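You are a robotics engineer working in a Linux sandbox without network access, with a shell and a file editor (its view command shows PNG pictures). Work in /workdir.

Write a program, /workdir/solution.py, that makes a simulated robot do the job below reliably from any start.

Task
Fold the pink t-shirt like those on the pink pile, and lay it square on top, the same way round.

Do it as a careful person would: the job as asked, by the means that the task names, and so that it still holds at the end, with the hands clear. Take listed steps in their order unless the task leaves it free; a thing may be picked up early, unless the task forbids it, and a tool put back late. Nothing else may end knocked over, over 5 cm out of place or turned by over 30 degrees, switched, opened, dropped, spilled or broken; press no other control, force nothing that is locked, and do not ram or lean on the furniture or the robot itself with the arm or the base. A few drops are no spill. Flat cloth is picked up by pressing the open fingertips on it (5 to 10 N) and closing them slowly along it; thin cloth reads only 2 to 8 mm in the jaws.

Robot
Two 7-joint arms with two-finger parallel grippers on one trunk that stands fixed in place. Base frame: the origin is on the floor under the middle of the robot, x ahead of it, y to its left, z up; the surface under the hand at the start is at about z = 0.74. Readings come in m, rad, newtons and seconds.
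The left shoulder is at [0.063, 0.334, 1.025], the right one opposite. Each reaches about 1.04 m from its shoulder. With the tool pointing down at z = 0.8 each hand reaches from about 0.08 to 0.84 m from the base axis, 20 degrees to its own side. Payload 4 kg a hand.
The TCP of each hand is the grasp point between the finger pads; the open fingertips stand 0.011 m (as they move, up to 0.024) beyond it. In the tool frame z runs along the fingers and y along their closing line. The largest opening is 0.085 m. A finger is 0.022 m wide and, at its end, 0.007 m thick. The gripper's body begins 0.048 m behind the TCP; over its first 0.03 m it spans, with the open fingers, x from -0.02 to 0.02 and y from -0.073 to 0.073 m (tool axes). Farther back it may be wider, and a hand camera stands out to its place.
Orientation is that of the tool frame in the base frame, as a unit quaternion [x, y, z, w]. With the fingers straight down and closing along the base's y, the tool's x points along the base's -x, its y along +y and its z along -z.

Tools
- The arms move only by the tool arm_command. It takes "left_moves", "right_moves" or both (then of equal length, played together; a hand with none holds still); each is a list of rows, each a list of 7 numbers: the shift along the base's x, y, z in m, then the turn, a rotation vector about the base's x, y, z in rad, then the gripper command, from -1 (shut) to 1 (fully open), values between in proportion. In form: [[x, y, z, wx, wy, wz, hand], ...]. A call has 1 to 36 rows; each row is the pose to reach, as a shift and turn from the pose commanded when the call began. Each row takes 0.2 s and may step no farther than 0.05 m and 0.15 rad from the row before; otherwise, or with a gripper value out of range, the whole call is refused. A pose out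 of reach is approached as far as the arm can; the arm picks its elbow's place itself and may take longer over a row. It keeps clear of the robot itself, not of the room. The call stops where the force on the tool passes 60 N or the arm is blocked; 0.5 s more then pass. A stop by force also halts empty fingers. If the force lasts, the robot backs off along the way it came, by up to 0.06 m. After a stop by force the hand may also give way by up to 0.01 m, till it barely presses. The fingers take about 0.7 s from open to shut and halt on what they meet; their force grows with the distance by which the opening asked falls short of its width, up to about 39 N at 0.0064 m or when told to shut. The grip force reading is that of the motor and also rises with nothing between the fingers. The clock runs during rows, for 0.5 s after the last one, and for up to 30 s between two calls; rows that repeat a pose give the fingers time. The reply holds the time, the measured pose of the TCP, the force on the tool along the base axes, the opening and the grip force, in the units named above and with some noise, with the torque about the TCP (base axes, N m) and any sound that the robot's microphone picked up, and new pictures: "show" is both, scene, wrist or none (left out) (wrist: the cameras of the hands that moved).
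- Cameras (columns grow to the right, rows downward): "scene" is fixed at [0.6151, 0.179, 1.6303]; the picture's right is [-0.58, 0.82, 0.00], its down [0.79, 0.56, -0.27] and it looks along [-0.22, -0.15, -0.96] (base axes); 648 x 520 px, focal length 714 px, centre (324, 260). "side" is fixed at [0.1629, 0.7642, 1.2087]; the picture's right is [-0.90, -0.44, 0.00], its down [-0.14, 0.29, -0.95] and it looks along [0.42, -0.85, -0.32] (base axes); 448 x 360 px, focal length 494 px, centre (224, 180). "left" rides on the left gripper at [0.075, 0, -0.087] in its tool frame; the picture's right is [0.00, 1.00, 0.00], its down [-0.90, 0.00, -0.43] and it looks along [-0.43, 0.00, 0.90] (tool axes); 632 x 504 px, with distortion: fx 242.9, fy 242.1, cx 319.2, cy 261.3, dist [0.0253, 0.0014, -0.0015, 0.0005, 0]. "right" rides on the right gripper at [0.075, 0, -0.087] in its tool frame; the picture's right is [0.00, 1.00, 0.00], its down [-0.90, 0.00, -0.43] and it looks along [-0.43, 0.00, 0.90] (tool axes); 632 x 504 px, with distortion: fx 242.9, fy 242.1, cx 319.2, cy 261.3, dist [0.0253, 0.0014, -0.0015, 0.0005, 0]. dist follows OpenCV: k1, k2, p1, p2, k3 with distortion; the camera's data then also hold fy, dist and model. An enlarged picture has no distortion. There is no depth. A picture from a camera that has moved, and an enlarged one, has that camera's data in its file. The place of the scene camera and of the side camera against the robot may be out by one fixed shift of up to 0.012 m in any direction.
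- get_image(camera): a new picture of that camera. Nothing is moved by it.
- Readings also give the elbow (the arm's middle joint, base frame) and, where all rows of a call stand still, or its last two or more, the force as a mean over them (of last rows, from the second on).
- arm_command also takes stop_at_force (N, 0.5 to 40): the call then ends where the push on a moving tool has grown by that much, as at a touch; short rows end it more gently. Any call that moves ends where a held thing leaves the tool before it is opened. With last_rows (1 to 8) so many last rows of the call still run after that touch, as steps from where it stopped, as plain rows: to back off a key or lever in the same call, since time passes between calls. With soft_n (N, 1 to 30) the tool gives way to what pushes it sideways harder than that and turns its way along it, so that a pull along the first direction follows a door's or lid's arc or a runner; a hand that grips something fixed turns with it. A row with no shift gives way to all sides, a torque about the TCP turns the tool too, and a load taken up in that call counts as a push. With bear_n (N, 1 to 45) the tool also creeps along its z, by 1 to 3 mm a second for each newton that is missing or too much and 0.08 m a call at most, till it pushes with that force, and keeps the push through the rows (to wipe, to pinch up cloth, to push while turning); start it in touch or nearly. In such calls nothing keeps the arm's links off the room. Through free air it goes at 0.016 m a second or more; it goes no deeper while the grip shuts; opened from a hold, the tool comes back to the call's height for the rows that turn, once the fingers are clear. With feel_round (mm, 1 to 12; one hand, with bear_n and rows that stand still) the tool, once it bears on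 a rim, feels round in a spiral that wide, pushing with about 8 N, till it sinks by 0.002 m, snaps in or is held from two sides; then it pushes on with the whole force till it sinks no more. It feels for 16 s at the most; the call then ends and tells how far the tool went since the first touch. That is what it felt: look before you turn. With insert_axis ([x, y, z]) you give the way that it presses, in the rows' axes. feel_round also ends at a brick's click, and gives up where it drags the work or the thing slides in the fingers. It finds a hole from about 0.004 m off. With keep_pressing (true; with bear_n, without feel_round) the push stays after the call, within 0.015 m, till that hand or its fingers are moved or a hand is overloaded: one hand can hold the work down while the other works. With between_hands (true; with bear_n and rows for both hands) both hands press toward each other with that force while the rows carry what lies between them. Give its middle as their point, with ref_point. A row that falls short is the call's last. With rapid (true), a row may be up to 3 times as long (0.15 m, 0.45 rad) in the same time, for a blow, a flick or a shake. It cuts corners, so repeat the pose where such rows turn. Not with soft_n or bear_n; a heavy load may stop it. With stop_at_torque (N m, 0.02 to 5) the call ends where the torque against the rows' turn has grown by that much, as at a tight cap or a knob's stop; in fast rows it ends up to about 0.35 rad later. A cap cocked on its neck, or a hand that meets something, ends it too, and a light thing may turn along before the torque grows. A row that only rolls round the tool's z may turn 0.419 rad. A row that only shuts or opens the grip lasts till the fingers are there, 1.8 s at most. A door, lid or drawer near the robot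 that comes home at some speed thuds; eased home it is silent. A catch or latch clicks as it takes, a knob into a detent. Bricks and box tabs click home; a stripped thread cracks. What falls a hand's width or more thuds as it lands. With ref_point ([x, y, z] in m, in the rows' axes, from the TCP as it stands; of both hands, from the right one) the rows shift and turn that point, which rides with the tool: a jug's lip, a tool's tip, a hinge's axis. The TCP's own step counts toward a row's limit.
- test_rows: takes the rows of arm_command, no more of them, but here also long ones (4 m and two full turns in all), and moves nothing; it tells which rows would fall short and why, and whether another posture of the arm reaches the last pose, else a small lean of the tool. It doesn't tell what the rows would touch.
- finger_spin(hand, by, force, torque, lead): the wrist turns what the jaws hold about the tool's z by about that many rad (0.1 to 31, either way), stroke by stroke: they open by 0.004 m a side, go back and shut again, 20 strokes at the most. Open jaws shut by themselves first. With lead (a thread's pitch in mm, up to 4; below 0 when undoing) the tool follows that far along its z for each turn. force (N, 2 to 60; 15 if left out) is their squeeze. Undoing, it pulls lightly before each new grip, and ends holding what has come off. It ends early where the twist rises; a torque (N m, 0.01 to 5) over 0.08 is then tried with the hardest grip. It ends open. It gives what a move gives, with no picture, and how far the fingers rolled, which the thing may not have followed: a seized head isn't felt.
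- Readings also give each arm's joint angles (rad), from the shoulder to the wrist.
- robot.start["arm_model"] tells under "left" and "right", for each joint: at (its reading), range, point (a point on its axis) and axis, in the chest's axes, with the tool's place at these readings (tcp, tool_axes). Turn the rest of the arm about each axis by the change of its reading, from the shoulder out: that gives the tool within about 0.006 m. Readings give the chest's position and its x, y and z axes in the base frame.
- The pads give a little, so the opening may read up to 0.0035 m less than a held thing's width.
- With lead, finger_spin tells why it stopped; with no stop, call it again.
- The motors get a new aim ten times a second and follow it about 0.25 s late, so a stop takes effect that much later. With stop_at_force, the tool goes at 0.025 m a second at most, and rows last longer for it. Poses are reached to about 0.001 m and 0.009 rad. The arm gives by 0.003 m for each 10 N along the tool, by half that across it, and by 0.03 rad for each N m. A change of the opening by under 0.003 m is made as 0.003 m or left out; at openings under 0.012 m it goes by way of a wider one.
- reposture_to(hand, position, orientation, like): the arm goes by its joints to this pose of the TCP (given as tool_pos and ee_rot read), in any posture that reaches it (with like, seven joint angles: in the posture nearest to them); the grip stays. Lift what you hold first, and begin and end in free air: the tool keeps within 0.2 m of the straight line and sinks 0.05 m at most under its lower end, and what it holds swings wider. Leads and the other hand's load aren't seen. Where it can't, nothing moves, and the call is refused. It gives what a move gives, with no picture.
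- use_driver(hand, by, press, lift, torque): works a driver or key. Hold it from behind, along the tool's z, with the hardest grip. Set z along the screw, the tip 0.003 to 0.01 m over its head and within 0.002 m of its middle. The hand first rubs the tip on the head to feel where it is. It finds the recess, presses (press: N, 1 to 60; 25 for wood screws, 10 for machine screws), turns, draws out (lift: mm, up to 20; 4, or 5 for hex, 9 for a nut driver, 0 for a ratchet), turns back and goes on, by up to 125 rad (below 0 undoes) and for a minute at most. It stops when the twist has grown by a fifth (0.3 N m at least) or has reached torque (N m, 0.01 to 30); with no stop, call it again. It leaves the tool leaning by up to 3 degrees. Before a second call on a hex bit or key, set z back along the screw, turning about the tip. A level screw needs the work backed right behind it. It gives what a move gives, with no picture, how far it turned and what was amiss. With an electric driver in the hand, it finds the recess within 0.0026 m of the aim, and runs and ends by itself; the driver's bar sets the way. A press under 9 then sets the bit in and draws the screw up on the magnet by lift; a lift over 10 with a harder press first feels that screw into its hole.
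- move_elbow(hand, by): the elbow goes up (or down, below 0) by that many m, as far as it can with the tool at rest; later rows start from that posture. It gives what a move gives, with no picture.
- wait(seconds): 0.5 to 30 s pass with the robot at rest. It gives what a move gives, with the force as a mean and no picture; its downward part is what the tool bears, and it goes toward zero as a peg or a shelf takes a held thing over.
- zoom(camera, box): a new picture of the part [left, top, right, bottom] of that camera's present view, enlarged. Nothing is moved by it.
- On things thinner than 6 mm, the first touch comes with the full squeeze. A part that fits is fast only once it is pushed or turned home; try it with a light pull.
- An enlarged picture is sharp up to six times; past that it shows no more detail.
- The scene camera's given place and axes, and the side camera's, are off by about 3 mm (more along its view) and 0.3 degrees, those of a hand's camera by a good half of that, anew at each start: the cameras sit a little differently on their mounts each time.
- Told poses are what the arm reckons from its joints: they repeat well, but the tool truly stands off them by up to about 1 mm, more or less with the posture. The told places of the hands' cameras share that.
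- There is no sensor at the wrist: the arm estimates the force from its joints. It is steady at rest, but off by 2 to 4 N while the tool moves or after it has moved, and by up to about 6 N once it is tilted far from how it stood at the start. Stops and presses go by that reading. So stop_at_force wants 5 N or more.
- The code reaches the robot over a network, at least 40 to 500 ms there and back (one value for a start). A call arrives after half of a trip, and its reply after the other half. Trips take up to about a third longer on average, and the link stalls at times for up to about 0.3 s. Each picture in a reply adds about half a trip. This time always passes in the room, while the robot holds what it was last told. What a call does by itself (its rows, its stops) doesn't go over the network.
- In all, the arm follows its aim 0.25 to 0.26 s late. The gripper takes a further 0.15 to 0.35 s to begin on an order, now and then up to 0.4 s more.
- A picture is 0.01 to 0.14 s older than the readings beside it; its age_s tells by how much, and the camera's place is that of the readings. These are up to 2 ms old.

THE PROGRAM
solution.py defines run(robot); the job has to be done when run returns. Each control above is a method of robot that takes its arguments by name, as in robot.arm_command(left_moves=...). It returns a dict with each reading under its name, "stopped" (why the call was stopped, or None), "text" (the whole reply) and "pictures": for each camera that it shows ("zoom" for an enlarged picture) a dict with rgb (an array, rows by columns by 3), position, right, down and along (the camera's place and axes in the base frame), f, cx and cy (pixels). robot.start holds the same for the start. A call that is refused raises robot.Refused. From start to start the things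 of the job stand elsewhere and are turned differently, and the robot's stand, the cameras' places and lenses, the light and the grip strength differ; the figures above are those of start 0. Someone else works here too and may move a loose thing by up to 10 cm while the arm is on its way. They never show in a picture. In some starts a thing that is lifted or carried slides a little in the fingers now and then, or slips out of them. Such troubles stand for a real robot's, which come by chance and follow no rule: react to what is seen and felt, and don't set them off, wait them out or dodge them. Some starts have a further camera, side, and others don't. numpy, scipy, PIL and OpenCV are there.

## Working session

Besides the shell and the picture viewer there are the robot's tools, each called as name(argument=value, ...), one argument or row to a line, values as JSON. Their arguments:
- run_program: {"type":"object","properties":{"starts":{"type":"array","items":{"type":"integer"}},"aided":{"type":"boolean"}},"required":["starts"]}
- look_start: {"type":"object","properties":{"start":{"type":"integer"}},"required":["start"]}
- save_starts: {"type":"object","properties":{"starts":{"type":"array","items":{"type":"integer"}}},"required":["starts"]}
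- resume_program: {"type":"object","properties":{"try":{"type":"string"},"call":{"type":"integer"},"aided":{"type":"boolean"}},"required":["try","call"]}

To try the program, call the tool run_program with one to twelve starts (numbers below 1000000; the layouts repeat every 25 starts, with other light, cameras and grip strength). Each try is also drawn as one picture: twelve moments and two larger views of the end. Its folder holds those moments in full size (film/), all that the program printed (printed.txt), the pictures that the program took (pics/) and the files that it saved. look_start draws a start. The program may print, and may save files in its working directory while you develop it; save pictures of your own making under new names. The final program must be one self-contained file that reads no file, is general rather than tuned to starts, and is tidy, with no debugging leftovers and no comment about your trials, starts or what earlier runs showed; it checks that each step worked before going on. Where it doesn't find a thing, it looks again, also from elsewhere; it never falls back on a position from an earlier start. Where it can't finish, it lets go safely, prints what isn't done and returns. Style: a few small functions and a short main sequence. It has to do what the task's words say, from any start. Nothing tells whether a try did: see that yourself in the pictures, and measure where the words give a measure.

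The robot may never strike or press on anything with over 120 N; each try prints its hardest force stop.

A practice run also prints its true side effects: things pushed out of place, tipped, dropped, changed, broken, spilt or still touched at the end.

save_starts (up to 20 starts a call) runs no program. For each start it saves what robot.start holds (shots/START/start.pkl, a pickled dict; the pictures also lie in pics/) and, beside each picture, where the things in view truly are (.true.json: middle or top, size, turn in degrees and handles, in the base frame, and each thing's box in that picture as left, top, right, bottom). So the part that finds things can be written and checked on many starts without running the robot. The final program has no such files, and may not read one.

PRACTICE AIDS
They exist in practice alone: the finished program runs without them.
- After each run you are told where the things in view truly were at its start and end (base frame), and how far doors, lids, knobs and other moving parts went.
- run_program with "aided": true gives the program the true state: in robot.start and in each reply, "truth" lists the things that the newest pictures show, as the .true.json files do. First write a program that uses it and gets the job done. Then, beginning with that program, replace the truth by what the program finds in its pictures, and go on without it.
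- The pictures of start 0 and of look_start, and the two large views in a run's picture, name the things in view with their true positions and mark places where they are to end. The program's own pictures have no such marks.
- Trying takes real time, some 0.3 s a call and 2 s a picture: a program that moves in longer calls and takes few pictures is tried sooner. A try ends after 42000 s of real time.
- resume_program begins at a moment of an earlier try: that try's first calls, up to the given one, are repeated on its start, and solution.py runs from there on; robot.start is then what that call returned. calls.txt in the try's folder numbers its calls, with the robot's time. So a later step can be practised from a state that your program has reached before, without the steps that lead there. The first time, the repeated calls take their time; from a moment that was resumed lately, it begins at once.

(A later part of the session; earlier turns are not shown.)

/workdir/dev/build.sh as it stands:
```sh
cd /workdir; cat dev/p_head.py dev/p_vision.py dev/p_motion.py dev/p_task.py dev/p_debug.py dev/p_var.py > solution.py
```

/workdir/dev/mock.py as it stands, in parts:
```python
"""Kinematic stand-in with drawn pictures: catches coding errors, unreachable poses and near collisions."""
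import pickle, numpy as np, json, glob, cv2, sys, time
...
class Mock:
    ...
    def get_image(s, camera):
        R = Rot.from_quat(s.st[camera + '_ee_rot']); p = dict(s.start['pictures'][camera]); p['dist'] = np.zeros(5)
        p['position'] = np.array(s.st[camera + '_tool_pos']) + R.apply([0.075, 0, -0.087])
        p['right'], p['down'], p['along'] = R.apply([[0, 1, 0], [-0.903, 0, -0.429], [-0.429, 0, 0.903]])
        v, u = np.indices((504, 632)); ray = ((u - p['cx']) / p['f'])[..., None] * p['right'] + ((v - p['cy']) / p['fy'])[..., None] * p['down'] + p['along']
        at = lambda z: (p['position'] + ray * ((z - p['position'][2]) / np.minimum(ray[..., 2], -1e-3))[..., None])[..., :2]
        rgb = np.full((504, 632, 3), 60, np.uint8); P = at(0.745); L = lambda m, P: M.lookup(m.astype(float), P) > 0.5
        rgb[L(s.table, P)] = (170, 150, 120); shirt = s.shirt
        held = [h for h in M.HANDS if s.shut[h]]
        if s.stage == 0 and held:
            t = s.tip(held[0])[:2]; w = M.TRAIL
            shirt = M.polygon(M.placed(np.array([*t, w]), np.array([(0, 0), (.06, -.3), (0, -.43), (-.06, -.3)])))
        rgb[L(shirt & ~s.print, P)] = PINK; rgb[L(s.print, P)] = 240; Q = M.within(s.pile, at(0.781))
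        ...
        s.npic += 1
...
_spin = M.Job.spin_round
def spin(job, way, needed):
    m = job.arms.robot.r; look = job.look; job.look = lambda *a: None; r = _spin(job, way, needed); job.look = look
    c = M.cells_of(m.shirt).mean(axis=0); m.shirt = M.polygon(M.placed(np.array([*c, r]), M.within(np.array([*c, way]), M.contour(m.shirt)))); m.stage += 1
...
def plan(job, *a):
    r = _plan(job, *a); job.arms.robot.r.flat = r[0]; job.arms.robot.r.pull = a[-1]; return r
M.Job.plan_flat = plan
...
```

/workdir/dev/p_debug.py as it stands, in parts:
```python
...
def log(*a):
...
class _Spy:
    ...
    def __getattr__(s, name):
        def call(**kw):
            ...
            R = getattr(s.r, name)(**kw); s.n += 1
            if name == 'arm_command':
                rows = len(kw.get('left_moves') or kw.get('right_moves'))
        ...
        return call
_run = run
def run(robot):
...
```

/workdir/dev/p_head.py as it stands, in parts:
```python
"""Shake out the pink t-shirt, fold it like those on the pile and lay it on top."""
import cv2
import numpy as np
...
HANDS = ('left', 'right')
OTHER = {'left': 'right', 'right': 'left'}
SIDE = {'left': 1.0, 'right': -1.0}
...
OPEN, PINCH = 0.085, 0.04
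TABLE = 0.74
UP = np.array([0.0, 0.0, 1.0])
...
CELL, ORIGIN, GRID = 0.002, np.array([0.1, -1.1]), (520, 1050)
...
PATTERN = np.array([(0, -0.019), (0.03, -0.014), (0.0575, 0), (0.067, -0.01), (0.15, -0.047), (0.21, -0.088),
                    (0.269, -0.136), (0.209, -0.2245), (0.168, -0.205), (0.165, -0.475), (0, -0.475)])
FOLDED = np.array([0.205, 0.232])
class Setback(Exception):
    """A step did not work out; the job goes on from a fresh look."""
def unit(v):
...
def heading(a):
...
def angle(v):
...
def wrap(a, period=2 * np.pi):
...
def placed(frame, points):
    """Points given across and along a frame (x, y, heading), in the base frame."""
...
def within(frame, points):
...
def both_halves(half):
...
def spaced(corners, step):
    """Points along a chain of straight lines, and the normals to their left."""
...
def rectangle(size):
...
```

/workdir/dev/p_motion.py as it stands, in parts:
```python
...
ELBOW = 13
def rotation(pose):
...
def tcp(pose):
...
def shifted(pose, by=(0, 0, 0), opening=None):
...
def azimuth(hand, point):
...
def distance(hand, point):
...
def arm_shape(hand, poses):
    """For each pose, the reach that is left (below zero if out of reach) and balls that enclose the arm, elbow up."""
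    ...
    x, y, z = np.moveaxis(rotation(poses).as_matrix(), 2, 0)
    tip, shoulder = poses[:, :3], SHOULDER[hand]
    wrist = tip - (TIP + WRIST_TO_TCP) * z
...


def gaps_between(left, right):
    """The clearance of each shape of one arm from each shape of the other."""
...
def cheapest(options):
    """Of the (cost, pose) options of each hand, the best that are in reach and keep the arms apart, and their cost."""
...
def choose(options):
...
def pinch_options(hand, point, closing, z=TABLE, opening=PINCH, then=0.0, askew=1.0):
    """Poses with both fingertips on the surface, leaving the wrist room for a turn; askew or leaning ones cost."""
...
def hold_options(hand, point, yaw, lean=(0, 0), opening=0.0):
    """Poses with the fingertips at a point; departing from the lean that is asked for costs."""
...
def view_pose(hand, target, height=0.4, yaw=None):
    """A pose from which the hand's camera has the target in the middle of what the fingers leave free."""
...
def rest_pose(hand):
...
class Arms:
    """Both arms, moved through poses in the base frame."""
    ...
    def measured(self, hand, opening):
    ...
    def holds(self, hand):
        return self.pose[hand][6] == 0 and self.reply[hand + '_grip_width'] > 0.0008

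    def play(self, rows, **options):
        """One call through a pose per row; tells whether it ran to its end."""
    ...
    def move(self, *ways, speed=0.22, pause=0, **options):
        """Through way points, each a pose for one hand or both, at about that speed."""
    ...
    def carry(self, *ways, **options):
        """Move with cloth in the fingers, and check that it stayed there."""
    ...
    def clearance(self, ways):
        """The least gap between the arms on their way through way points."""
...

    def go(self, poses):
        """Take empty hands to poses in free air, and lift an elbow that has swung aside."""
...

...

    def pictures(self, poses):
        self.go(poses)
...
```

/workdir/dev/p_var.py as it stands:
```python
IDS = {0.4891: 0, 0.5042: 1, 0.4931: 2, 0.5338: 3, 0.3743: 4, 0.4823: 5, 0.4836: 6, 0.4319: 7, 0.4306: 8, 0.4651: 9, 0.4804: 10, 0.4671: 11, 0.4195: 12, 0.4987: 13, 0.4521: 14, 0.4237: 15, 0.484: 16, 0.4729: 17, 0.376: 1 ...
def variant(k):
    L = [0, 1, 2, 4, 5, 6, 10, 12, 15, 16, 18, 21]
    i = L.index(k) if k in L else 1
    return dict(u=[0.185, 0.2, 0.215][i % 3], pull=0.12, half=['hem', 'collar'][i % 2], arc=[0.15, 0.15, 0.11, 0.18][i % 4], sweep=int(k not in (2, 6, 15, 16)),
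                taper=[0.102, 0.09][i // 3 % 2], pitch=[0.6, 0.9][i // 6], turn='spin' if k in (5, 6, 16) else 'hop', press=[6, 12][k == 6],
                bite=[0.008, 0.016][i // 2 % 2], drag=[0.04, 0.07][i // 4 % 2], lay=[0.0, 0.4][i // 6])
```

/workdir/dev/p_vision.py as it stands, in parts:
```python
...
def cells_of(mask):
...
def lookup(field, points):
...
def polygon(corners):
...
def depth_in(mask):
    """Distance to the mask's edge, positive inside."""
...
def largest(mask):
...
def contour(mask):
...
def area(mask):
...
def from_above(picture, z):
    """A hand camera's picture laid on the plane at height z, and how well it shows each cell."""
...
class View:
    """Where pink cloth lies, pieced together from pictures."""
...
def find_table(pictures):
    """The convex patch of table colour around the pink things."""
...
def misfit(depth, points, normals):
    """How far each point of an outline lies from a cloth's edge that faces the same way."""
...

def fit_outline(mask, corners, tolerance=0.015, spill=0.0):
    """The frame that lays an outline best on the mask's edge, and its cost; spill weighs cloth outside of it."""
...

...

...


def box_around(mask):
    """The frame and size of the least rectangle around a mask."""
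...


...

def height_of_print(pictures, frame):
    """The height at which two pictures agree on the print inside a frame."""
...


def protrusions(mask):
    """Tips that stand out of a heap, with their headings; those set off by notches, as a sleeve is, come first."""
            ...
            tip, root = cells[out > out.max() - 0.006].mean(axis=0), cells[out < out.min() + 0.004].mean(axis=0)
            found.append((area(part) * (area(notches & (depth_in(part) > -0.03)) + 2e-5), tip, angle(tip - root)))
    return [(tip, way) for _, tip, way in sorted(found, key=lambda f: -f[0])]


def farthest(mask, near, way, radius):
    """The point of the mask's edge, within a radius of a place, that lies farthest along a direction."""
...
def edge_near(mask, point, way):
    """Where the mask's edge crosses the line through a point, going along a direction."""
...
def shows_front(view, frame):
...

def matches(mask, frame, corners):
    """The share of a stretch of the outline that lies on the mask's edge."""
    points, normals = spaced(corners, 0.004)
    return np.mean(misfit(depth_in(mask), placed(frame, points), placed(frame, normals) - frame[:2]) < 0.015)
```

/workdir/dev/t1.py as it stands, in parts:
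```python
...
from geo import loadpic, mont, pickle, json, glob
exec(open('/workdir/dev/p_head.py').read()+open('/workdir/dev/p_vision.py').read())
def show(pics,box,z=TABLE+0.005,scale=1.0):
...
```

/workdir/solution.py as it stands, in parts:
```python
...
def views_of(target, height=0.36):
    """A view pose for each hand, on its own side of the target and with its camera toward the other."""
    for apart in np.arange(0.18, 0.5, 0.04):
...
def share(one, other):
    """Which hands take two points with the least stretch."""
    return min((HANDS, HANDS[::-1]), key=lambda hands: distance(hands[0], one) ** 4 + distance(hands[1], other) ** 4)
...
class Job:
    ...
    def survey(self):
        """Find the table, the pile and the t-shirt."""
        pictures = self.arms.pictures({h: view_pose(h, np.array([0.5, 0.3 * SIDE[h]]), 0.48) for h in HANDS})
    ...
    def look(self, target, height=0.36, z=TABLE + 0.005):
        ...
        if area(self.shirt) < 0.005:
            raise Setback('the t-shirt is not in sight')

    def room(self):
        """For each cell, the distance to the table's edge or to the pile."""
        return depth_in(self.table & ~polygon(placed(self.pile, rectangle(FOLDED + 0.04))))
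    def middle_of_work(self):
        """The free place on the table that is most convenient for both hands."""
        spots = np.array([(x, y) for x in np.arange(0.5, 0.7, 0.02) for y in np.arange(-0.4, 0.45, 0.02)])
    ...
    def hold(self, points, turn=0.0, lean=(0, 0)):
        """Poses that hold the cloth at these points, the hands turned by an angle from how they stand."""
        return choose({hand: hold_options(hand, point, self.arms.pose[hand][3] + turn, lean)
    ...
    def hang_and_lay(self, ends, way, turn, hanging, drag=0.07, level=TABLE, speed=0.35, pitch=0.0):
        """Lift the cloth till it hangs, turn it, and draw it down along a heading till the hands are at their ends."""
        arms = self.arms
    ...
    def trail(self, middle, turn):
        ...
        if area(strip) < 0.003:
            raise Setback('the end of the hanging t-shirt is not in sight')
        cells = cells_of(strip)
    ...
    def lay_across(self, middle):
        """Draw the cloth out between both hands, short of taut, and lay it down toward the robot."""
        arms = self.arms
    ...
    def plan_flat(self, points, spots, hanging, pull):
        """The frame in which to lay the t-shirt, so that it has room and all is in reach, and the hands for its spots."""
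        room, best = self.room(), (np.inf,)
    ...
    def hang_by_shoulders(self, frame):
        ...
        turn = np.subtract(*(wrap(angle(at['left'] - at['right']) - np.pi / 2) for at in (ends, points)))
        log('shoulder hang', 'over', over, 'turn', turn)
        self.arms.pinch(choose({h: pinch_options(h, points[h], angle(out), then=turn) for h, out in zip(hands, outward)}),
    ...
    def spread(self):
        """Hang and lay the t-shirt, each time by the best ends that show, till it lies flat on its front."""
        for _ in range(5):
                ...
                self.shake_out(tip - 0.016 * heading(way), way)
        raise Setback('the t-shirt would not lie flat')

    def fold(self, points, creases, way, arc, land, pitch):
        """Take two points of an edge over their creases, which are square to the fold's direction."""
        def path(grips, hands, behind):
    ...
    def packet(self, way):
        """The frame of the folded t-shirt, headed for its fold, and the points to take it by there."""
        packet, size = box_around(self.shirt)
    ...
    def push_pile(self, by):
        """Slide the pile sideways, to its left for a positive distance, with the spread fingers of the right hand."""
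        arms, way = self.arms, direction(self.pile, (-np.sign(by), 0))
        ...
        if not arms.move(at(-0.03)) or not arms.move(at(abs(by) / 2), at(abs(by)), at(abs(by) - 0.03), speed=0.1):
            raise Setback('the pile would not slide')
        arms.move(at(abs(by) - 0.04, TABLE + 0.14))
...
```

```bash
cd /workdir && python3 - <<'EOF'
import re
# ---- vision
s=open('dev/p_vision.py').read()
old=s[s.index('def fit_outline'):s.index('def box_around')]
new='''def outline_cost(depth, frames, points, normals, tolerance):
    """For each frame, the mean misfit of an outline that is laid in it."""
    frames = np.atleast_2d(frames)
    turns = np.array([[np.sin(frames[:, 2]), -np.cos(frames[:, 2])], heading(frames[:, 2])])
    spots, faces = (np.einsum('pi,ijf->fpj', v, turns) for v in (points, normals))
    return np.minimum(misfit(depth, spots + frames[:, None, :2], faces), tolerance).mean(axis=1)


def fit_outline(mask, corners, tolerance=0.015, near=None):
    """The frame that lays an outline best on the mask's edge, anywhere or near a given frame, and its mean misfit."""
    depth, (points, normals) = depth_in(mask), spaced(corners, 0.008)
    guesses = [near]
    if near is None:
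        edge = np.vstack([chain[::4, 0, ::-1] for chain in cv2.findContours(
            mask.astype(np.uint8), cv2.RETR_EXTERNAL, cv2.CHAIN_APPROX_NONE)[0]]) * CELL + ORIGIN
        facing = angle([-lookup(slope, edge) for slope in np.gradient(ndimage.gaussian_filter(depth, 4))])
        frames = np.array([(*(spot - placed(np.array([0, 0, turn]), point)), turn)
                           for spot, face in zip(edge, facing) for point, normal in zip(points[::7], normals[::7])
                           for turn in face - angle(normal) + np.pi / 2 + np.array([-0.1, 0.1])])
        guesses = frames[np.argsort(outline_cost(depth, frames, points[::3], normals[::3], tolerance))[:16]]
    steps = np.vstack([np.zeros(3), np.diag([0.008, 0.008, 0.04])])
    best = min((optimize.minimize(lambda frame: outline_cost(depth, frame, points, normals, tolerance)[0], guess,
                                  method='Nelder-Mead', options={'initial_simplex': guess + steps, 'xatol': 3e-4})
                for guess in guesses), key=lambda fit: fit.fun)
    return np.array([*best.x[:2], wrap(best.x[2])]), best.fun


'''
s=s.replace(old,new)
old=s[s.index('def box_around'):s.index('def height_of_print')]
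new='''def box_around(mask, way=0.0):
    """The frame and size of the least rectangle around a mask, headed as nearly as can be along a direction."""
    middle, size, turn = cv2.minAreaRect(cells_of(mask).astype(np.float32))
    quarters = np.round(wrap(way - np.radians(turn + 90)) / (np.pi / 2))
    return (np.array([*middle, wrap(np.radians(turn + 90) + quarters * np.pi / 2)]),
            np.array(size[::-1] if quarters % 2 else size) + CELL)


def find_folded(view):
    """The frame of a folded t-shirt, headed for its collar: the print lies away from that."""
    if area(view.cloth) > 0.03:
        frame, error = fit_outline(view.cloth, rectangle(np.full(2, FOLDED.mean())), 0.02)
        core = (depth_in(view.cloth) > 0.07) & polygon(placed(frame, rectangle(FOLDED - 0.08)))
        mask = view.cloth & (depth_in(core) > -0.078)
        if error < 0.014 and area(view.printed & mask) > 4e-4:
            return box_around(mask, angle(box_around(mask)[0][:2] - cells_of(view.printed & mask).mean(axis=0)))[0]
    raise Setback('the pile is not in sight')


'''
s=s.replace(old,new)
s=s.replace("""            found.append((area(part) * (area(notches & (depth_in(part) > -0.03)) + 2e-5), tip, angle(tip - root)))""",
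"""            root = root if np.linalg.norm(tip - root) > 0.005 else cells_of(mask).mean(axis=0)
            found.append((area(part) * (area(notches & (depth_in(part) > -0.03)) + 2e-5), tip, angle(tip - root)))""")
s=s.replace("> 4e-4\n\n\n\ndef matches","> 4e-4\n\n\ndef matches")
open('dev/p_vision.py','w').write(s)

# ---- motion
s=open('dev/p_motion.py').read()
s=s.replace("return self.pose[hand][6] == 0 and self.reply[hand + '_grip_width'] > 0.0008","return self.pose[hand][6] == 0 and 0.0008 < self.reply[hand + '_grip_width'] < 0.02")
old=s[s.index('    def go(self'):s.index('    def pictures')]
new='''    def straighten(self, hand):
        """Take an arm whose joints have run to their ends back to its rest, elbow up."""
        self.move({hand: shifted(self.pose[hand], max(0, TABLE + 0.25 - self.pose[hand][2]) * UP)})
        try:
            self.reply = self.robot.reposture_to(
                hand=hand, position=tcp(rest_pose(hand)).tolist(), orientation=rotation(rest_pose(hand)).as_quat().tolist(),
                like=[*self.robot.start[hand + '_joint angles'][:6], 0.0])
        except self.robot.Refused:
            return
        self.pose[hand] = self.measured(hand, self.pose[hand][6])

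    def go(self, poses):
        """Take empty hands to poses in free air, and lift an elbow that has swung aside."""
        for attempt in range(3):
            orders = [[poses]] + [[{h: poses[h]} for h in hands if h in poses] for hands in (HANDS, HANDS[::-1])]
            self.move(*max(orders, key=lambda ways: min(0.02, self.clearance(ways))), speed=0.5)
            for hand in poses:
                off = arm_shape(hand, self.pose[hand])[1][0, ELBOW, :3] - self.reply[hand + '_elbow']
                if np.linalg.norm(off) > 0.13 and off[2] > 0.02:
                    self.reply = self.robot.move_elbow(hand=hand, by=off[2] + 0.02)
            astray = [hand for hand, pose in poses.items() if np.linalg.norm((self.pose[hand] - pose)[:3]) > 0.02]
            if not astray:
                return
            for hand in astray if attempt == 1 else ():
                self.straighten(hand)
        raise Setback('a hand did not get where it was sent')

    def pinch(self, poses, inward):
        """Press the open fingertips on the cloth and close them inward along it, farther in where they get nothing."""
        self.go({hand: shifted(pose, 0.08 * UP) for hand, pose in poses.items()})
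        for _ in range(3):
            if not self.move(*({hand: shifted(pose, height * UP) for hand, pose in poses.items()}
                               for height in (0.03, 0.006))):
                raise Setback('a hand met something on its way down')
            rows = {}
            for hand in poses:
                pose, closing = self.pose[hand], heading(self.pose[hand][3] + np.pi / 2)
                shift = np.array([*(closing * (closing @ inward) * PINCH / 2), 0])
                rows[hand] = [pose] * 2 + [shifted(pose, part * shift, 0) for part in ((0.1, 0.5, 1, 1) if sweep else (0,))]
            self.play(rows, bear_n=7)
            poses = {hand: pose for hand, pose in poses.items() if not self.holds(hand)}
            if not poses:
                return
            self.move({hand: shifted(pose, 0.03 * UP) for hand, pose in poses.items()})
            poses = {hand: shifted(pose, (*(0.012 * np.array(inward)), 0)) for hand, pose in poses.items()}
        raise Setback('the fingers closed on nothing')

    def release(self, hands=HANDS, onward=None):
        """Open the fingers and draw them out along their length, or onward over the edge that they held."""
        opened = {hand: shifted(self.pose[hand], opening=0.035) for hand in hands}
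        self.move(opened)
        steps = [{hand: 0.04 * (UP - rotation(pose).apply(UP)) for hand, pose in opened.items()}]
        if onward is not None:
            steps = [{hand: np.array([*(ahead * onward), up]) for hand in hands} for ahead, up in ((0.04, 0.012), (0.05, 0.07))]
        self.move(*(choose({hand: hold_options(hand, pose[:3] + step[hand], pose[3], pose[4:6], pose[6])
                            for hand, pose in opened.items()}) for step in steps))

'''
new=new.replace("def pinch(self, poses, inward):","def pinch(self, poses, inward=(0, 0), sweep=False):")
s=s.replace(old,new)
open('dev/p_motion.py','w').write(s)
EOF
cat > dev/p_task.py <<'EOF'

# ---------------------------------------------------------------- the job

OUTLINE, SHOULDERS, HEM = both_halves(PATTERN), both_halves(PATTERN[:8]), PATTERN[9] * [(1, 1), (-1, 1)]
LENGTH = -PATTERN[-1, 1]
TRAIL, PULL = 1.7, 0.12


def views_of(target, height=0.36):
    """A view pose for each hand, on its own side of the target and with its camera toward the other."""
    for apart in np.arange(0.18, 0.5, 0.04):
        poses = {hand: view_pose(hand, target + (0, SIDE[hand] * apart), height, -SIDE[hand] * np.pi / 2)
                 for hand in HANDS}
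        if gaps_between(*(arm_shape(hand, pose)[1] for hand, pose in poses.items()))[0, 0] > 0.06:
            break
    return poses


def nearer_hand(point):
    return min(HANDS, key=lambda hand: distance(hand, point))


def share(one, other):
    """Which hands take two points with the least stretch."""
    return min((HANDS, HANDS[::-1]), key=lambda hands: distance(hands[0], one) ** 4 + distance(hands[1], other) ** 4)


def strain(hand, point, easy=0.68):
    far = distance(hand, point)
    return 10 * (np.maximum(0, far - easy) ** 2 + np.maximum(0, 0.36 - far) ** 2)


def direction(frame, way):
    return unit(placed(frame, way) - frame[:2])


def turned(vector, by):
    return np.linalg.norm(vector) * heading(angle(vector) + by)


def folded_outline(sides):
    """The t-shirt's outline with these of its sides folded in."""
    shoulder, hem = V['shoulder'] + 0.003, V['hem'] + 0.003
    narrow = np.vstack([PATTERN[:4], (shoulder, np.interp(shoulder, *PATTERN[:7].T)), (hem, -LENGTH), PATTERN[-1]])
    left, right = (narrow if side in sides else PATTERN for side in (-1, 1))
    return np.vstack([left[::-1] * (-1, 1), right])


class Job:
    def __init__(self, robot):
        self.arms = Arms(robot)
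        self.pile = self.home = self.table = self.view = self.shirt = None
        self.on_pile, self.last_held = False, []

    # Looking

    def look_down(self, hand, target, height):
        """One hand's picture of a target, with the other hand out of the way."""
        return self.arms.pictures({hand: view_pose(hand, target, height), OTHER[hand]: rest_pose(OTHER[hand])})[0]

    def survey(self, shift):
        """Find the table, the pile and the t-shirt."""
        pictures = []
        for x, y, height in ((0.5, 0.3, 0.48), (0.78, 0.35, 0.45)):
            pictures += self.arms.pictures({h: view_pose(h, np.array([x, y * SIDE[h] + shift]), height) for h in HANDS})
        if self.pile is None:
            self.table = find_table(pictures)
            rough = find_folded(View(pictures, TABLE + 0.03))
            close, patch = self.look_down(nearer_hand(rough), rough[:2], 0.3), polygon(placed(rough, rectangle(FOLDED)))
            aside = max(pictures, key=lambda p: from_above(p, TABLE)[1][patch].min()
                        * min(0.25, np.linalg.norm((p['position'] - close['position'])[:2])))
            top = height_of_print([close, aside], rough)
            self.pile = np.array([*find_folded(View([close], top)), top])
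            log('pile', self.pile, 'table', cells_of(self.table).min(axis=0), cells_of(self.table).max(axis=0))
        self.make_out(pictures)
        self.piece_together([self.look_down('left', cells_of(self.shirt).mean(axis=0), 0.4)])

    def find_pile(self):
        """Look at the pile anew, if need be from elsewhere."""
        for shift, height in (((0, 0), 0.3), ((0.05, -0.05), 0.4), ((-0.05, 0.05), 0.4)):
            view = View([self.look_down(nearer_hand(self.pile), self.pile[:2] + shift, height)], self.pile[3])
            view.cloth &= polygon(placed(self.pile, rectangle(FOLDED + 0.24)))
            with contextlib.suppress(Setback):
                self.pile[:3] = find_folded(view)
                log('pile', self.pile)
                return
        raise Setback('the pile is not in sight')

    def make_out(self, pictures, z=TABLE + 0.005):
        """Tell the t-shirt from the pile, which is looked for again if the pictures show table in its place."""
        top = View(pictures, self.pile[3])
        if area(polygon(placed(self.pile, rectangle(FOLDED - 0.03))) & top.seen & ~top.cloth) > 0.002:
            with contextlib.suppress(Setback):
                self.find_pile()
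        self.view = View(pictures, z, self.pile)
        self.shirt = largest(self.view.cloth & (depth_in(self.table) > -0.08))
        if area(self.shirt) < 0.003:
            raise Setback('the t-shirt is not in sight')

    def piece_together(self, pictures, z=TABLE + 0.005):
        """Make out the t-shirt, with more pictures from elsewhere while part of it is out of sight."""
        for _ in range(3):
            self.make_out(pictures, z)
            cut = (self.shirt & ndimage.binary_dilation(~self.view.seen, iterations=2)
                   & ~polygon(placed(self.pile, rectangle(FOLDED + 0.16))))
            if not cut.any():
                return
            pictures = pictures + self.arms.pictures(views_of(cells_of(largest(cut)).mean(axis=0)))

    def look(self, target, height=0.36, z=TABLE + 0.005):
        self.piece_together(self.arms.pictures(views_of(target, height)), z)

    def room(self):
        """For each cell, the distance to the table's edge or to the pile."""
        return depth_in(self.table & ~polygon(placed(self.pile, rectangle(FOLDED + 0.04))))

    def middle_of_work(self):
        """The free place on the table that is most convenient for both hands."""
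        spots = np.array([(x, y) for x in np.arange(0.5, 0.7, 0.02) for y in np.arange(-0.4, 0.45, 0.02)])
        cost = 10 * np.maximum(0, 0.25 - lookup(self.room(), spots)) + np.linalg.norm(spots - (0.55, 0.05), axis=1)
        return spots[np.argmin(cost)]

    # Spreading

    def hold(self, points, turn=0.0, lean=(0, 0)):
        """Poses that hold the cloth at these points, the hands turned by an angle from how they stand."""
        return choose({hand: hold_options(hand, point, self.arms.pose[hand][3] + turn, lean)
                       for hand, point in points.items()})

    def hang_and_lay(self, ends, way, turn, hanging, drag):
        """Lift the cloth till it hangs, turn it, and draw it down along a heading till the hands are at their ends."""
        now, final = np.mean([self.arms.pose[hand][:3] for hand in HANDS], axis=0), np.mean(list(ends.values()), axis=0)
        begin, top = final - heading(way) * (hanging + drag), TABLE + hanging + 0.03

        def at(middle, z, part=1.0):
            return self.hold({hand: np.array([*(middle + turned(end - final, turn * (part - 1))), z])
                              for hand, end in ends.items()}, turn * part)

        rising = [at(now[:2] + (begin - now[:2]) * part ** 2, now[2] + (top + 0.03 - now[2]) * min(1, 1.4 * part), part)
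                  for part in (0.3, 0.65, 1)]
        laying = [at(begin + (final - begin) * part, TABLE + (top - TABLE) * height + 0.012)
                  for part, height in ((0.25, 0.76), (0.6, 0.36), (0.9, 0.04), (1, 0))]
        self.arms.carry(*rising, speed=0.35, pause=1)
        self.arms.carry(*laying)
        self.arms.release()

    def trail(self, middle, turn):
        """Hang the t-shirt from the left hand, trail it over the table, and take its lowest point with the right."""
        arms, way, begin = self.arms, heading(TRAIL), middle + (0.05, -0.15)
        arms.carry({'left': shifted(arms.pose['left'], 0.1 * UP)},
                   self.hold({'left': np.array([*begin, TABLE + 0.55])}, turn), speed=0.4)
        end = np.array([*(begin + 0.58 * way), TABLE + 0.13])
        arms.carry({**self.hold({'left': end}), 'right': view_pose('right', begin + 0.15 * way, 0.4)})
        strip = largest(View([arms.robot.get_image(camera='right')['pictures']['right']], pile=self.pile).cloth)
        if area(strip) < 0.003:
            raise Setback('the end of the hanging t-shirt is not in sight')
        cells = cells_of(strip)
        tip = cells[np.argmin(cells @ way)]
        inward = unit(cells[np.linalg.norm(cells - tip, axis=1) < 0.04].mean(axis=0) - tip)
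        log('far end', tip, inward)
        arms.pinch({'right': choose({'right': pinch_options('right', tip + 0.02 * inward, angle(inward)),
                                     'left': [(0, arms.pose['left'])]})['right']}, inward)

    def lay_across(self, middle):
        """Draw the cloth out between both hands, short of taut, and lay it down toward the robot."""
        arms = self.arms
        line = (arms.pose['left'] - arms.pose['right'])[:3]
        gap = min(np.linalg.norm(line), 0.47)
        points = {h: np.array([middle[0] + 0.1, middle[1] + SIDE[h] * gap / 2, TABLE + 0.3]) for h in HANDS}
        arms.carry({h: shifted(arms.pose[h], 0.06 * UP) for h in HANDS},
                   self.hold(points, wrap(np.pi / 2 - angle(line))), speed=0.35)
        if gap < 0.46:
            taut = not arms.move({h: shifted(arms.pose[h], (0, SIDE[h] * (0.47 - gap) / 2, 0)) for h in HANDS},
                                 speed=0.05, stop_at_force=6)
            gap = np.linalg.norm((arms.pose['left'] - arms.pose['right'])[:3]) - 0.03 * taut
        log('gap', gap)
        near = max(0.38, cells_of(self.table)[:, 0].min() + 0.06)
        ends = {h: np.array([near, middle[1] + SIDE[h] * gap / 2]) for h in HANDS}
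        self.hang_and_lay(ends, np.pi, 0, 0.3, 0.08)
        self.last_held = list(ends.values())

    def shake_out(self):
        """Lay the t-shirt down by an end that was not held last and the end farthest from it."""
        arms, middle, room = self.arms, self.middle_of_work(), self.room()
        tips = protrusions(self.shirt) + [(cells_of(self.shirt).mean(axis=0), 0.0)]
        tip, way = min(tips, key=lambda found: (lookup(room, found[0][None])[0] < 0.025,
                                                any(np.linalg.norm(found[0] - held) < 0.09 for held in self.last_held)))
        tip, turn = tip - 0.016 * heading(way), np.clip(wrap(TRAIL + 1.05 - way), -1, 1)
        log('middle', middle, 'tip', tip, way, turn)
        if distance('left', tip) > 0.88:
            self.fetch(tip, TABLE)
        else:
            arms.go({'right': rest_pose('right')})
            arms.pinch(choose({'left': pinch_options('left', tip, way + np.pi / 2, then=turn)}), -heading(way))
            self.trail(middle, turn)
            self.lay_across(middle)
        self.look(middle)

    def plan_flat(self, points, spots, hanging):
        """The frame in which to lay the t-shirt, so that it has room and all is in reach, and the hands for its spots."""
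        room, best = self.room(), (np.inf,)
        edge = np.vstack([spaced(OUTLINE, 0.04)[0], (0, -LENGTH / 2)])
        pairs = np.array([[(0.25 * side, -0.16), (0.16 * side, -0.455)] for side in (-1, 1)]
                         + [[(-0.085, -0.03), (0.085, -0.03)], [(-0.15, -0.46), (0.15, -0.46)]])
        middles = np.array([(x, y) for x in np.arange(0.42, 0.73, 0.01) for y in np.arange(-0.4, 0.45, 0.02)])
        for way in np.radians(np.arange(-30, 31, 10)):
            frame = np.array([*(heading(way) * LENGTH / 2), way])
            ends, common = placed(frame, spots + (0, PULL)), 0
            for weight, margin, laid in ((30, 0.035, edge), (10, 0.005, edge + (0, PULL))):
                common += weight * np.maximum(0, margin - lookup(room, middles[:, None] + placed(frame, laid)).min(axis=1))
            for one, other in placed(frame, pairs):
                common += np.min([strain(a, middles + one) + strain(b, middles + other) for a, b in (HANDS, HANDS[::-1])], 0)
            for left in (0, 1):
                cost = common.copy()
                for line in (ends[left] - ends[1 - left], points[left] - points[1 - left]):
                    cost += 2 * max(0, abs(wrap(angle(line) - np.pi / 2)) - 1.2)
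                for hand, k in zip(HANDS, (left, 1 - left)):
                    begins = middles + ends[k] - heading(way) * (hanging + 0.05)
                    cost += strain(hand, points[k]) + strain(hand, middles + ends[k]) + strain(hand, begins, 0.8)
                    cost += 5 * np.maximum(0, 0.36 - begins[:, 0]) + 20 * np.maximum(0, distance(hand, begins) - 0.97)
                if cost.min() < best[0]:
                    best = cost.min(), frame + (*middles[np.argmin(cost)], 0), HANDS[::-1] if left else HANDS
        log('plan', *best)
        return best[1:]

    def hang_by_shoulders(self, frame):
        """Hang the t-shirt by its shoulders and lay it on its front, a little beyond the frame that is returned."""
        grip = PATTERN[5] - (0.005, -0.003)
        outward = [direction(frame, (side * 0.5, 0.87)) for side in (-1, 1)]
        points = np.array([edge_near(self.shirt, placed(frame, grip * (side, 1)), out) - 0.008 * out
                           for side, out in zip((-1, 1), outward)])
        spots = (grip - (0.016, 0.005)) * np.array([(-1, 1), (1, 1)]) * (-1 if shows_front(self.view, frame) else 1, 1)
        hanging = LENGTH + spots[0, 1] - 0.02
        flat, hands = self.plan_flat(points, spots, hanging)
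        ends, points = dict(zip(hands, placed(flat, spots + (0, PULL)))), dict(zip(hands, points))
        turn = np.subtract(*(wrap(angle(at['left'] - at['right']) - np.pi / 2) for at in (ends, points)))
        log('shoulder hang', spots[0], 'turn', turn)
        self.arms.pinch(choose({h: pinch_options(h, points[h], angle(out), then=turn) for h, out in zip(hands, outward)}),
                        -heading(frame[2]))
        self.hang_and_lay(ends, flat[2], turn, hanging, 0.05)
        self.last_held = []
        self.look(placed(flat, (0, PULL - LENGTH / 2)))
        return flat

    def pull_hem(self, flat):
        """Drag the t-shirt by its hem into its frame, which unrolls what is tucked under at the collar."""
        along, outward = heading(flat[2]), [direction(flat, (side, -1)) for side in (1, -1)]
        points = np.array([farthest(self.shirt, corner, out, 0.14) - 0.024 * out
                           for corner, out in zip(placed(flat, HEM + (0, PULL)), outward)])
        log('hem', within(flat, points))
        if np.linalg.norm(points[0] - points[1]) < 0.24:
            return
        pull = max(0.04, (points.mean(axis=0) - placed(flat, (0, 0.017 - LENGTH))) @ along - 0.008)
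        points = dict(zip(share(*points), points))
        self.arms.pinch(choose({h: pinch_options(h, point, flat[2]) for h, point in points.items()}), along)
        self.arms.carry(*(self.hold({h: np.array([*(point - by * along), TABLE + z]) for h, point in points.items()})
                          for by, z in ((0.02, 0.02), (pull - 0.015, 0.02), (pull, 0.012))), speed=0.12)
        self.arms.release()
        self.look(placed(flat, (0, -LENGTH / 2)))

    def spread(self):
        """Hang and lay the t-shirt, each time by the best ends that show, till it lies flat on its front."""
        for _ in range(10):
            frame, error = fit_outline(self.shirt, SHOULDERS)
            whole = fit_outline(self.shirt, OUTLINE, 0.02, frame)[0]
            log('state', frame, error, area(self.shirt), matches(self.shirt, whole, HEM), shows_front(self.view, frame))
            if error > 0.0075:
                self.shake_out()
            elif (area(self.shirt) < 0.95 * area(polygon(placed(whole, OUTLINE))) or matches(self.shirt, whole, HEM) < 0.6
                  or shows_front(self.view, frame) or abs(whole[2]) > 0.8):
                self.pull_hem(self.hang_by_shoulders(frame))
            else:
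                return whole
        raise Setback('the t-shirt would not lie flat')

    # Folding

    def fold(self, points, creases, way, arc, land, pitch, comb):
        """Take two points of an edge over their creases, which are square to the fold's direction."""
        def path(grips, behind):
            ways, cost = [], 0
            for part, height in ((0.15, 0.6), (0.5, 1), (0.8, 0.7), (1, 0)):
                options = {}
                for hand, crease in zip(hands, creases):
                    grip = grips[hand]
                    free = (crease - grip[:2]) @ way - behind
                    spot = [*(grip[:2] + (behind + 2 * free) * part * way), TABLE + land + height * max(0, min(arc, 0.8 * free) - land)]
                    options[hand] = hold_options(hand, spot, grip[3], grip[4:6] - way * (pitch + grip[4:6] @ way) * part)
                poses, more = cheapest(options)
                ways, cost = ways + [poses], cost + more / 4
            return ways, cost

        plans = []
        for hands in (HANDS, HANDS[::-1]):
            grips, cost = cheapest({hand: pinch_options(hand, point, angle(way), askew=3) for hand, point in zip(hands, points)})
            plans.append((cost + path(grips, PINCH / 2)[1], grips, hands))
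        _, grips, hands = min(plans, key=lambda plan: plan[0])
        self.arms.pinch(grips, way, sweep=True)
        ways = path(self.arms.pose, 0)[0]
        log('fold', *self.arms.pose.values(), *ways[-1].values())
        self.arms.carry(*ways, speed=0.15)
        self.arms.release(onward=way if comb else None)

    def fold_sides(self, frame):
        """Fold each side with its sleeve on to the back, a little farther at the hem; returns the t-shirt's frame."""
        for folded in ((1,), (1, -1)):
            side = folded[-1]
            out, along = direction(frame, (side, 0)), heading(frame[2])
            cuff = farthest(self.shirt, placed(frame, (side * 0.25, -0.16)), out, 0.13)
            sleeve = edge_near(self.shirt, cuff - 0.025 * along, out)
            hem = edge_near(self.shirt, placed(frame, (side * 0.125, -LENGTH)), -along)
            corner, flank = (edge_near(self.shirt, hem + 0.04 * out + up * along, out) for up in (0.025, 0.07))
            log('side', side, within(frame, [cuff, sleeve, hem, corner, flank]))
            creases = placed(frame, (side * V['shoulder'], 0)), flank - (HEM[0, 0] - V['hem']) * out
            self.fold([sleeve - 0.005 * out, corner - 0.003 * out], creases, -out, 0.11, 0.018, 0.9, V['comb_side'])
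            self.look(placed(frame, (0, -LENGTH / 2)))
            frame, error = fit_outline(self.shirt, folded_outline(folded), 0.02, frame)
            log('frame', frame, error, *box_around(self.shirt, frame[2]))
            if error > 0.012:
                raise Setback('a side of the t-shirt did not fold in')
        return frame

    def fold_half(self, frame):
        """Fold the hem up to the collar; returns the direction in which the fold faces."""
        along = heading(frame[2])
        middle = np.mean([edge_near(self.shirt, placed(frame, (side * V['hem'], 0.04 - LENGTH)), direction(frame, (side, 0)))
                          for side in (-1, 1)], axis=0) - 0.04 * along
        points = [edge_near(self.shirt, middle + 0.068 * direction(frame, (side, 0)), -along) + 0.008 * along for side in (-1, 1)]
        self.fold(points, placed(frame, [(0, V['crease'] - LENGTH / 2)] * 2), along, 0.15, 0.028, 0.5, V['comb_half'])
        self.look(placed(frame, (0, -LENGTH / 4)), 0.33, TABLE + 0.015)
        return frame[2] + np.pi

    def packet(self, way):
        """The frame of the folded t-shirt, headed for its fold, and the points to take it by there."""
        packet, size = box_around(self.shirt, way)
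        log('packet', packet, size, area(self.shirt) / size.prod())
        if np.abs(size - FOLDED - (0, 0.01)).max() > 0.04:
            raise Setback('the folded t-shirt is not of the size of those on the pile')
        out = heading(packet[2])
        return packet, np.array([edge_near(self.shirt, placed(packet, (across, size[1] / 2)), out) - V['bite'] * out
                                 for across in (-0.074, 0.074)])

    # Stacking

    def swing_round(self, way):
        """Drag the folded t-shirt by its fold through the first part of the turn that it needs."""
        packet, points = self.packet(way)
        room, spots, plans = self.room(), within(packet, points), []

        def frame_at(turn):
            pivot = placed(packet, (-0.1 * np.sign(turn), 0))
            return np.array([*(pivot + turned(packet[:2] - pivot, turn)), packet[2] + turn])

        for turn in (-1.9, -1.6, -1.3, 1.3, 1.6, 1.9):
            end, rest = frame_at(turn), wrap(self.pile[2] - packet[2] - turn)
            grips, cost = cheapest({h: pinch_options(h, p, packet[2], then=turn, askew=3) for h, p in zip(HANDS[::-1], points)})
            cost += cheapest({h: hold_options(h, [*p, TABLE + 0.02], grips[h][3] + turn) for h, p in zip(HANDS[::-1], placed(end, spots))})[1]
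            cost += cheapest({h: pinch_options(h, p, end[2], then=rest, askew=3) for h, p in zip(HANDS, placed(end, spots))})[1]
            cost += 30 * max(0, 0.03 - lookup(room, placed(end, rectangle(FOLDED))).min()) + 0.3 * abs(rest)
            plans.append((cost, turn, grips))
        _, turn, grips = min(plans, key=lambda plan: plan[0])
        log('swing', turn, np.array([plan[0] for plan in plans]))
        self.arms.pinch(grips, -heading(packet[2]), sweep=True)
        spots = {hand: within(packet, self.arms.pose[hand][:2]) for hand in HANDS}
        self.arms.carry(*(self.hold({h: np.array([*placed(frame_at(turn * part), spots[h]), TABLE + z]) for h in HANDS}, turn * part)
                          for part, z in ((0.08, 0.025), (0.25, 0.03), (0.5, 0.03), (0.75, 0.03), (0.92, 0.025), (1, 0.015))), speed=0.15)
        self.arms.release()
        self.look(frame_at(turn)[:2], 0.33, TABLE + 0.015)
        return packet[2] + turn

    def spin_round(self, way):
        packet, _ = self.packet(way)
        hand, arms = nearer_hand(packet), self.arms
        spot = packet[:2] - max(0, distance(hand, packet) - 0.69) * heading(azimuth(hand, packet))
        turn = 2.1 + self.pile[2] / 2
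        pose = np.array([*spot, TABLE + 0.08, azimuth(hand, spot) - turn / 2, 0, 0, OPEN])
        log('spin', turn)
        arms.go({hand: pose, OTHER[hand]: rest_pose(OTHER[hand])})
        arms.move({hand: shifted(pose, -0.06 * UP)})
        arms.play({hand: [arms.pose[hand]] * 6}, bear_n=6)
        arms.move({hand: arms.pose[hand] + (0, 0, 0, turn, 0, 0, 0)}, bear_n=6)
        arms.move({hand: shifted(arms.pose[hand], 0.08 * UP)})
        self.look(spot, 0.33, TABLE + 0.015)
        return packet[2] + turn

    def push_pile(self, by):
        """Slide the pile sideways, to its left for a positive distance, with the spread fingers of the right hand."""
        arms, way = self.arms, direction(self.pile, (-np.sign(by), 0))

        def at(travel, z=TABLE + 0.006):
            point = self.pile[:2] + way * (travel - FOLDED[0] / 2 - 0.014)
            yaw = azimuth('right', point) + wrap(angle(-way) - azimuth('right', point))
            return choose({'right': [(abs(lean - 0.5 * (by < 0)), np.array([
                *(point - way * 0.013 * np.sin(lean)), z - 0.013 * np.cos(lean) + 0.011 * abs(np.sin(lean)), yaw,
                *(lean * way), OPEN])) for lean in np.arange(-0.6, 1, 0.05)]})

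        log('push', by)
        arms.go({'left': rest_pose('left'), **at(-0.03, TABLE + 0.14)})
        if not arms.move(at(-0.03)) or not arms.move(at(abs(by) / 2), at(abs(by)), at(abs(by) - 0.03), speed=0.1):
            raise Setback('the pile would not slide')
        arms.move(at(abs(by) - 0.04, TABLE + 0.14))
        self.pile[:2] += abs(by) * way

    def bring_pile(self):
        """Slide the pile into the left hand's reach, if it is not."""
        self.find_pile()
        by = next((by for by in np.arange(0, 0.4, 0.01) if distance('left', placed(self.pile, (-0.08 - by, 0.15))) < 0.97), 0.3)
        if by > 0:
            self.home = self.pile[:2].copy()
            self.push_pile(by)
            self.find_pile()

    def return_pile(self):
        if self.home is not None:
            self.push_pile(-within(self.pile, self.home)[0])
            self.home = None
            self.look_down('right', self.pile[:2], 0.33)

    def stack(self, way):
        """Hang the folded t-shirt by its fold and lay it on the pile, hem down."""
        arms, along, level = self.arms, heading(self.pile[2]), self.pile[3] + 0.01
        packet, points = self.packet(way)
        turn = wrap(self.pile[2] - packet[2])
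        arms.pinch(choose({h: pinch_options(h, p, packet[2], then=turn, askew=3) for h, p in zip(HANDS, points)}),
                   -heading(packet[2]), sweep=True)
        spots = {hand: within(packet, arms.pose[hand][:2]) * (1, 0) for hand in HANDS}
        now, hanging = np.mean([arms.pose[hand][:2] for hand in HANDS], axis=0), FOLDED[1] - 0.025
        end, over = placed(self.pile, (0, 0.016 - FOLDED[1] / 2)), now - 0.08 * heading(packet[2])
        begin, top = end + (hanging + V['drag']) * along, level + hanging + 0.035

        def at(middle, z, part, lean=0.0):
            frame = np.array([*middle, packet[2] + turn * part])
            return self.hold({h: np.array([*placed(frame, spots[h]), z]) for h in HANDS}, turn * part, lean * along)

        rising = [at(now, TABLE + 0.08, 0)] + [at(over + (begin - over) * part, top - 0.02 * (part == 0), part)
                                               for part in (0, 0.25, 0.5, 0.75, 1)]
        laying = [at(begin + (end - begin) * part, level + (top - level) * height + 0.02, 1, V['lay'] * lean)
                  for part, height, lean in ((0.25, 0.74, 0.3), (0.6, 0.35, 0.7), (0.9, 0.06, 1), (1, 0, 1))]
        log('stack', turn)
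        self.on_pile = True
        arms.carry(*rising, speed=0.2, pause=2)
        snap(arms.robot)
        arms.carry(*laying, speed=0.15)
        arms.release()

    def check_stack(self):
        """The t-shirt has to lie within the pile's edges, with its print on top and in the middle."""
        self.arms.pictures(views_of(self.pile[:2] + (0, 0.1), 0.36))
        view = View([self.look_down(nearer_hand(self.pile), self.pile[:2], 0.33)], self.pile[3] + 0.02)
        cloth = largest(view.cloth & polygon(placed(self.pile, rectangle(FOLDED + 0.2))))
        if area(view.printed & cloth) < 4e-4:
            raise Setback('the front of the t-shirt does not show on the pile')
        edge, printed = (within(self.pile, cells) for cells in (contour(cloth), cells_of(view.printed & cloth)))
        log('check', edge.min(axis=0), edge.max(axis=0), printed.mean(axis=0), area(cloth), area(view.printed & cloth))

    # Recovering

    def put_down(self):
        """Trail whatever the hands hold on to the free part of the table, and take them clear."""
        arms = self.arms
        holding = [hand for hand in HANDS if arms.holds(hand)]
        for hand in HANDS:
            if hand not in holding:
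                arms.release([hand])
                with contextlib.suppress(Setback):
                    arms.go({hand: rest_pose(hand)})
        if holding:
            now, middle = np.mean([arms.pose[hand][:2] for hand in holding], axis=0), self.middle_of_work()
            spots = (*now, TABLE + 0.4), (*(middle + (0.08, -0.1)), TABLE + 0.4), (*(middle + (-0.05, 0.15)), TABLE + 0.04)
            arms.move(*(self.hold({h: np.array(spot) + (*(arms.pose[h][:2] - now), 0) for h in holding}) for spot in spots))
            self.on_pile, self.last_held = False, [arms.pose[hand][:2] for hand in holding]
            arms.release(holding)

    def fetch(self, point, z):
        """Take the t-shirt by any point to the free part of the table."""
        hand = nearer_hand(point)
        self.arms.go({OTHER[hand]: rest_pose(OTHER[hand])})
        self.arms.pinch(choose({hand: pinch_options(hand, point, azimuth(hand, point) + np.pi / 2, z)}))
        self.put_down()

    def clear_pile(self):
        if self.on_pile:
            self.on_pile = False
            with contextlib.suppress(Setback):
                self.fetch(self.pile[:2], self.pile[3] + 0.005)


def attempt(job, shift):
    job.return_pile()
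    job.clear_pile()
    job.survey(shift)
    way = job.fold_half(job.fold_sides(job.spread()))
    way = job.swing_round(way) if V['turn'] == 'hop' else job.spin_round(way)
    job.bring_pile()
    job.stack(way)
    job.check_stack()
    job.return_pile()


def run(robot):
    job = Job(robot)
    for shift in (0, 0.1):
        try:
            attempt(job, shift)
            print('The t-shirt lies folded on the pile.')
            break
        except Setback as setback:
            print('Setback:', setback)
            log('setback', setback)
            job.put_down()
    else:
        print('Not done: the t-shirt does not lie neatly folded on the pile.')
    job.put_down()
EOF
sed -i 's/^import cv2$/import contextlib\n\nimport cv2/' dev/p_head.py
python3 - <<'EOF'
s=open('/workdir/dev/p_var.py').read()
s=s[:s.index('def variant')]+'''def variant(k):
    L = [0, 1, 2, 3, 5, 7, 10, 12, 15, 19, 21, 24]
    i = L.index(k) if k in L else 1
    return dict(shoulder=[0.096, 0.091][i // 6], hem=[0.088, 0.08][i // 3 % 2], comb_side=i % 2, comb_half=i % 3 != 0, crease=[0.002, 0.008][i // 2 % 2],
                turn='spin' if i % 4 == 1 else 'hop', bite=[0.008, 0.014][i % 3 == 1], drag=[0.03, 0.06][i % 4 == 3], lay=[0.0, 0.5][i % 4 >= 2])
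'''
open('/workdir/dev/p_var.py','w').write(s)
s=open('/workdir/dev/p_debug.py').read()
s=s.replace("_run = run","""def snap(robot):
    for camera in ('side', 'scene'):
        if camera in robot.start['pictures'] and hasattr(robot.r, 'zoom'): robot.get_image(camera=camera)
_run = run""")
s=s.replace("""if name == 'arm_command':""","""if name == 'reposture_to': log('REPOSTURE', R['text'][:600])
            if name == 'arm_command':""")
open('/workdir/dev/p_debug.py','w').write(s)
s=open('/workdir/dev/mock.py').read()
s=s.replace("def spin(job, way, needed):","def spin(job, way):").replace("_spin(job, way, needed)","_spin(job, way)").replace("job.arms.robot.r.pull = a[-1]","job.arms.robot.r.pull = M.PULL")
open('/workdir/dev/mock.py','w').write(s)
EOF
time sh dev/mk.sh "0 1 3" "21 10 24" | grep -v q7
```

```text
== start 0
The t-shirt lies folded on the pile.
   pile err [0.12 0.33] clock 164 stage 8 pics 33 cpu 16
== start 1
   !! stage 8 t 151.6 slack -0.012 gap 0.235 [0.42 0.62 1.08] [ 0.45 -0.41  1.07]
The t-shirt lies folded on the pile.
   pile err [0.01 0.21] clock 161 stage 8 pics 31 cpu 14
== start 3
   !! stage 0 t 6.4 slack -0.027 gap 0.234 [ 0.34 -0.11  1.14] [ 0.42 -0.62  1.08]
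   !! stage 7 t 129.4 slack -0.012 gap 0.04 [ 0.68 -0.2   0.82] [ 0.54 -0.16  0.83]
   !! stage 8 t 153.2 slack -0.014 gap 0.252 [0.42 0.62 1.08] [ 0.44 -0.47  1.07]
The t-shirt lies folded on the pile.
   pile err [0.02 0.15] clock 163 stage 8 pics 29 cpu 16
== start 21
   !! stage 0 t 6.8 slack -0.035 gap 0.127 [ 0.35 -0.28  1.14] [ 0.42 -0.62  1.08]
   !! stage 1 t 43.6 slack -0.011 gap 0.129 [0.33 0.09 1.16] [ 0.33 -0.29  1.17]
   !! stage 5 t 93.2 slack -0.007 gap 0.031 [ 0.25 -0.04  0.83] [ 0.25 -0.17  0.82]
   pushed 0.17
   !! stage 7 t 142.2 slack -0.012 gap 0.039 [0.45 0.11 0.82] [0.58 0.11 0.82]
   !! stage 7 t 155.4 slack 0.011 gap -0.023 [ 0.26 -0.58  0.81] [ 0.29 -0.71  0.81]
   !! stage 8 t 161.4 slack 0.021 gap -0.025 [ 0.34 -0.26  1.1 ] [ 0.37 -0.71  1.1 ]
   !! stage 8 t 165.0 slack -0.031 gap 0.186 [0.42 0.62 1.08] [ 0.37 -0.63  1.07]
   !! stage 8 t 167.8 slack -0.013 gap 0.488 [0.42 0.62 1.08] [ 0.35 -0.48  0.87]
   pushed -0.17014509430943459
The t-shirt lies folded on the pile.
   pile err [-0.02 -0.18] clock 188 stage 8 pics 33 cpu 16
== start 10
   !! stage 8 t 146.8 slack -0.011 gap 0.056 [0.45 0.07 1.1 ] [ 0.47 -0.29  1.1 ]
The t-shirt lies folded on the pile.
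   pile err [0.03 0.41] clock 160 stage 8 pics 31 cpu 17
== start 24
The t-shirt lies folded on the pile.
   pile err [0.14 0.28] clock 166 stage 8 pics 33 cpu 17
real	0m49.913s
user	1m31.124s
sys	0m5.056s
```

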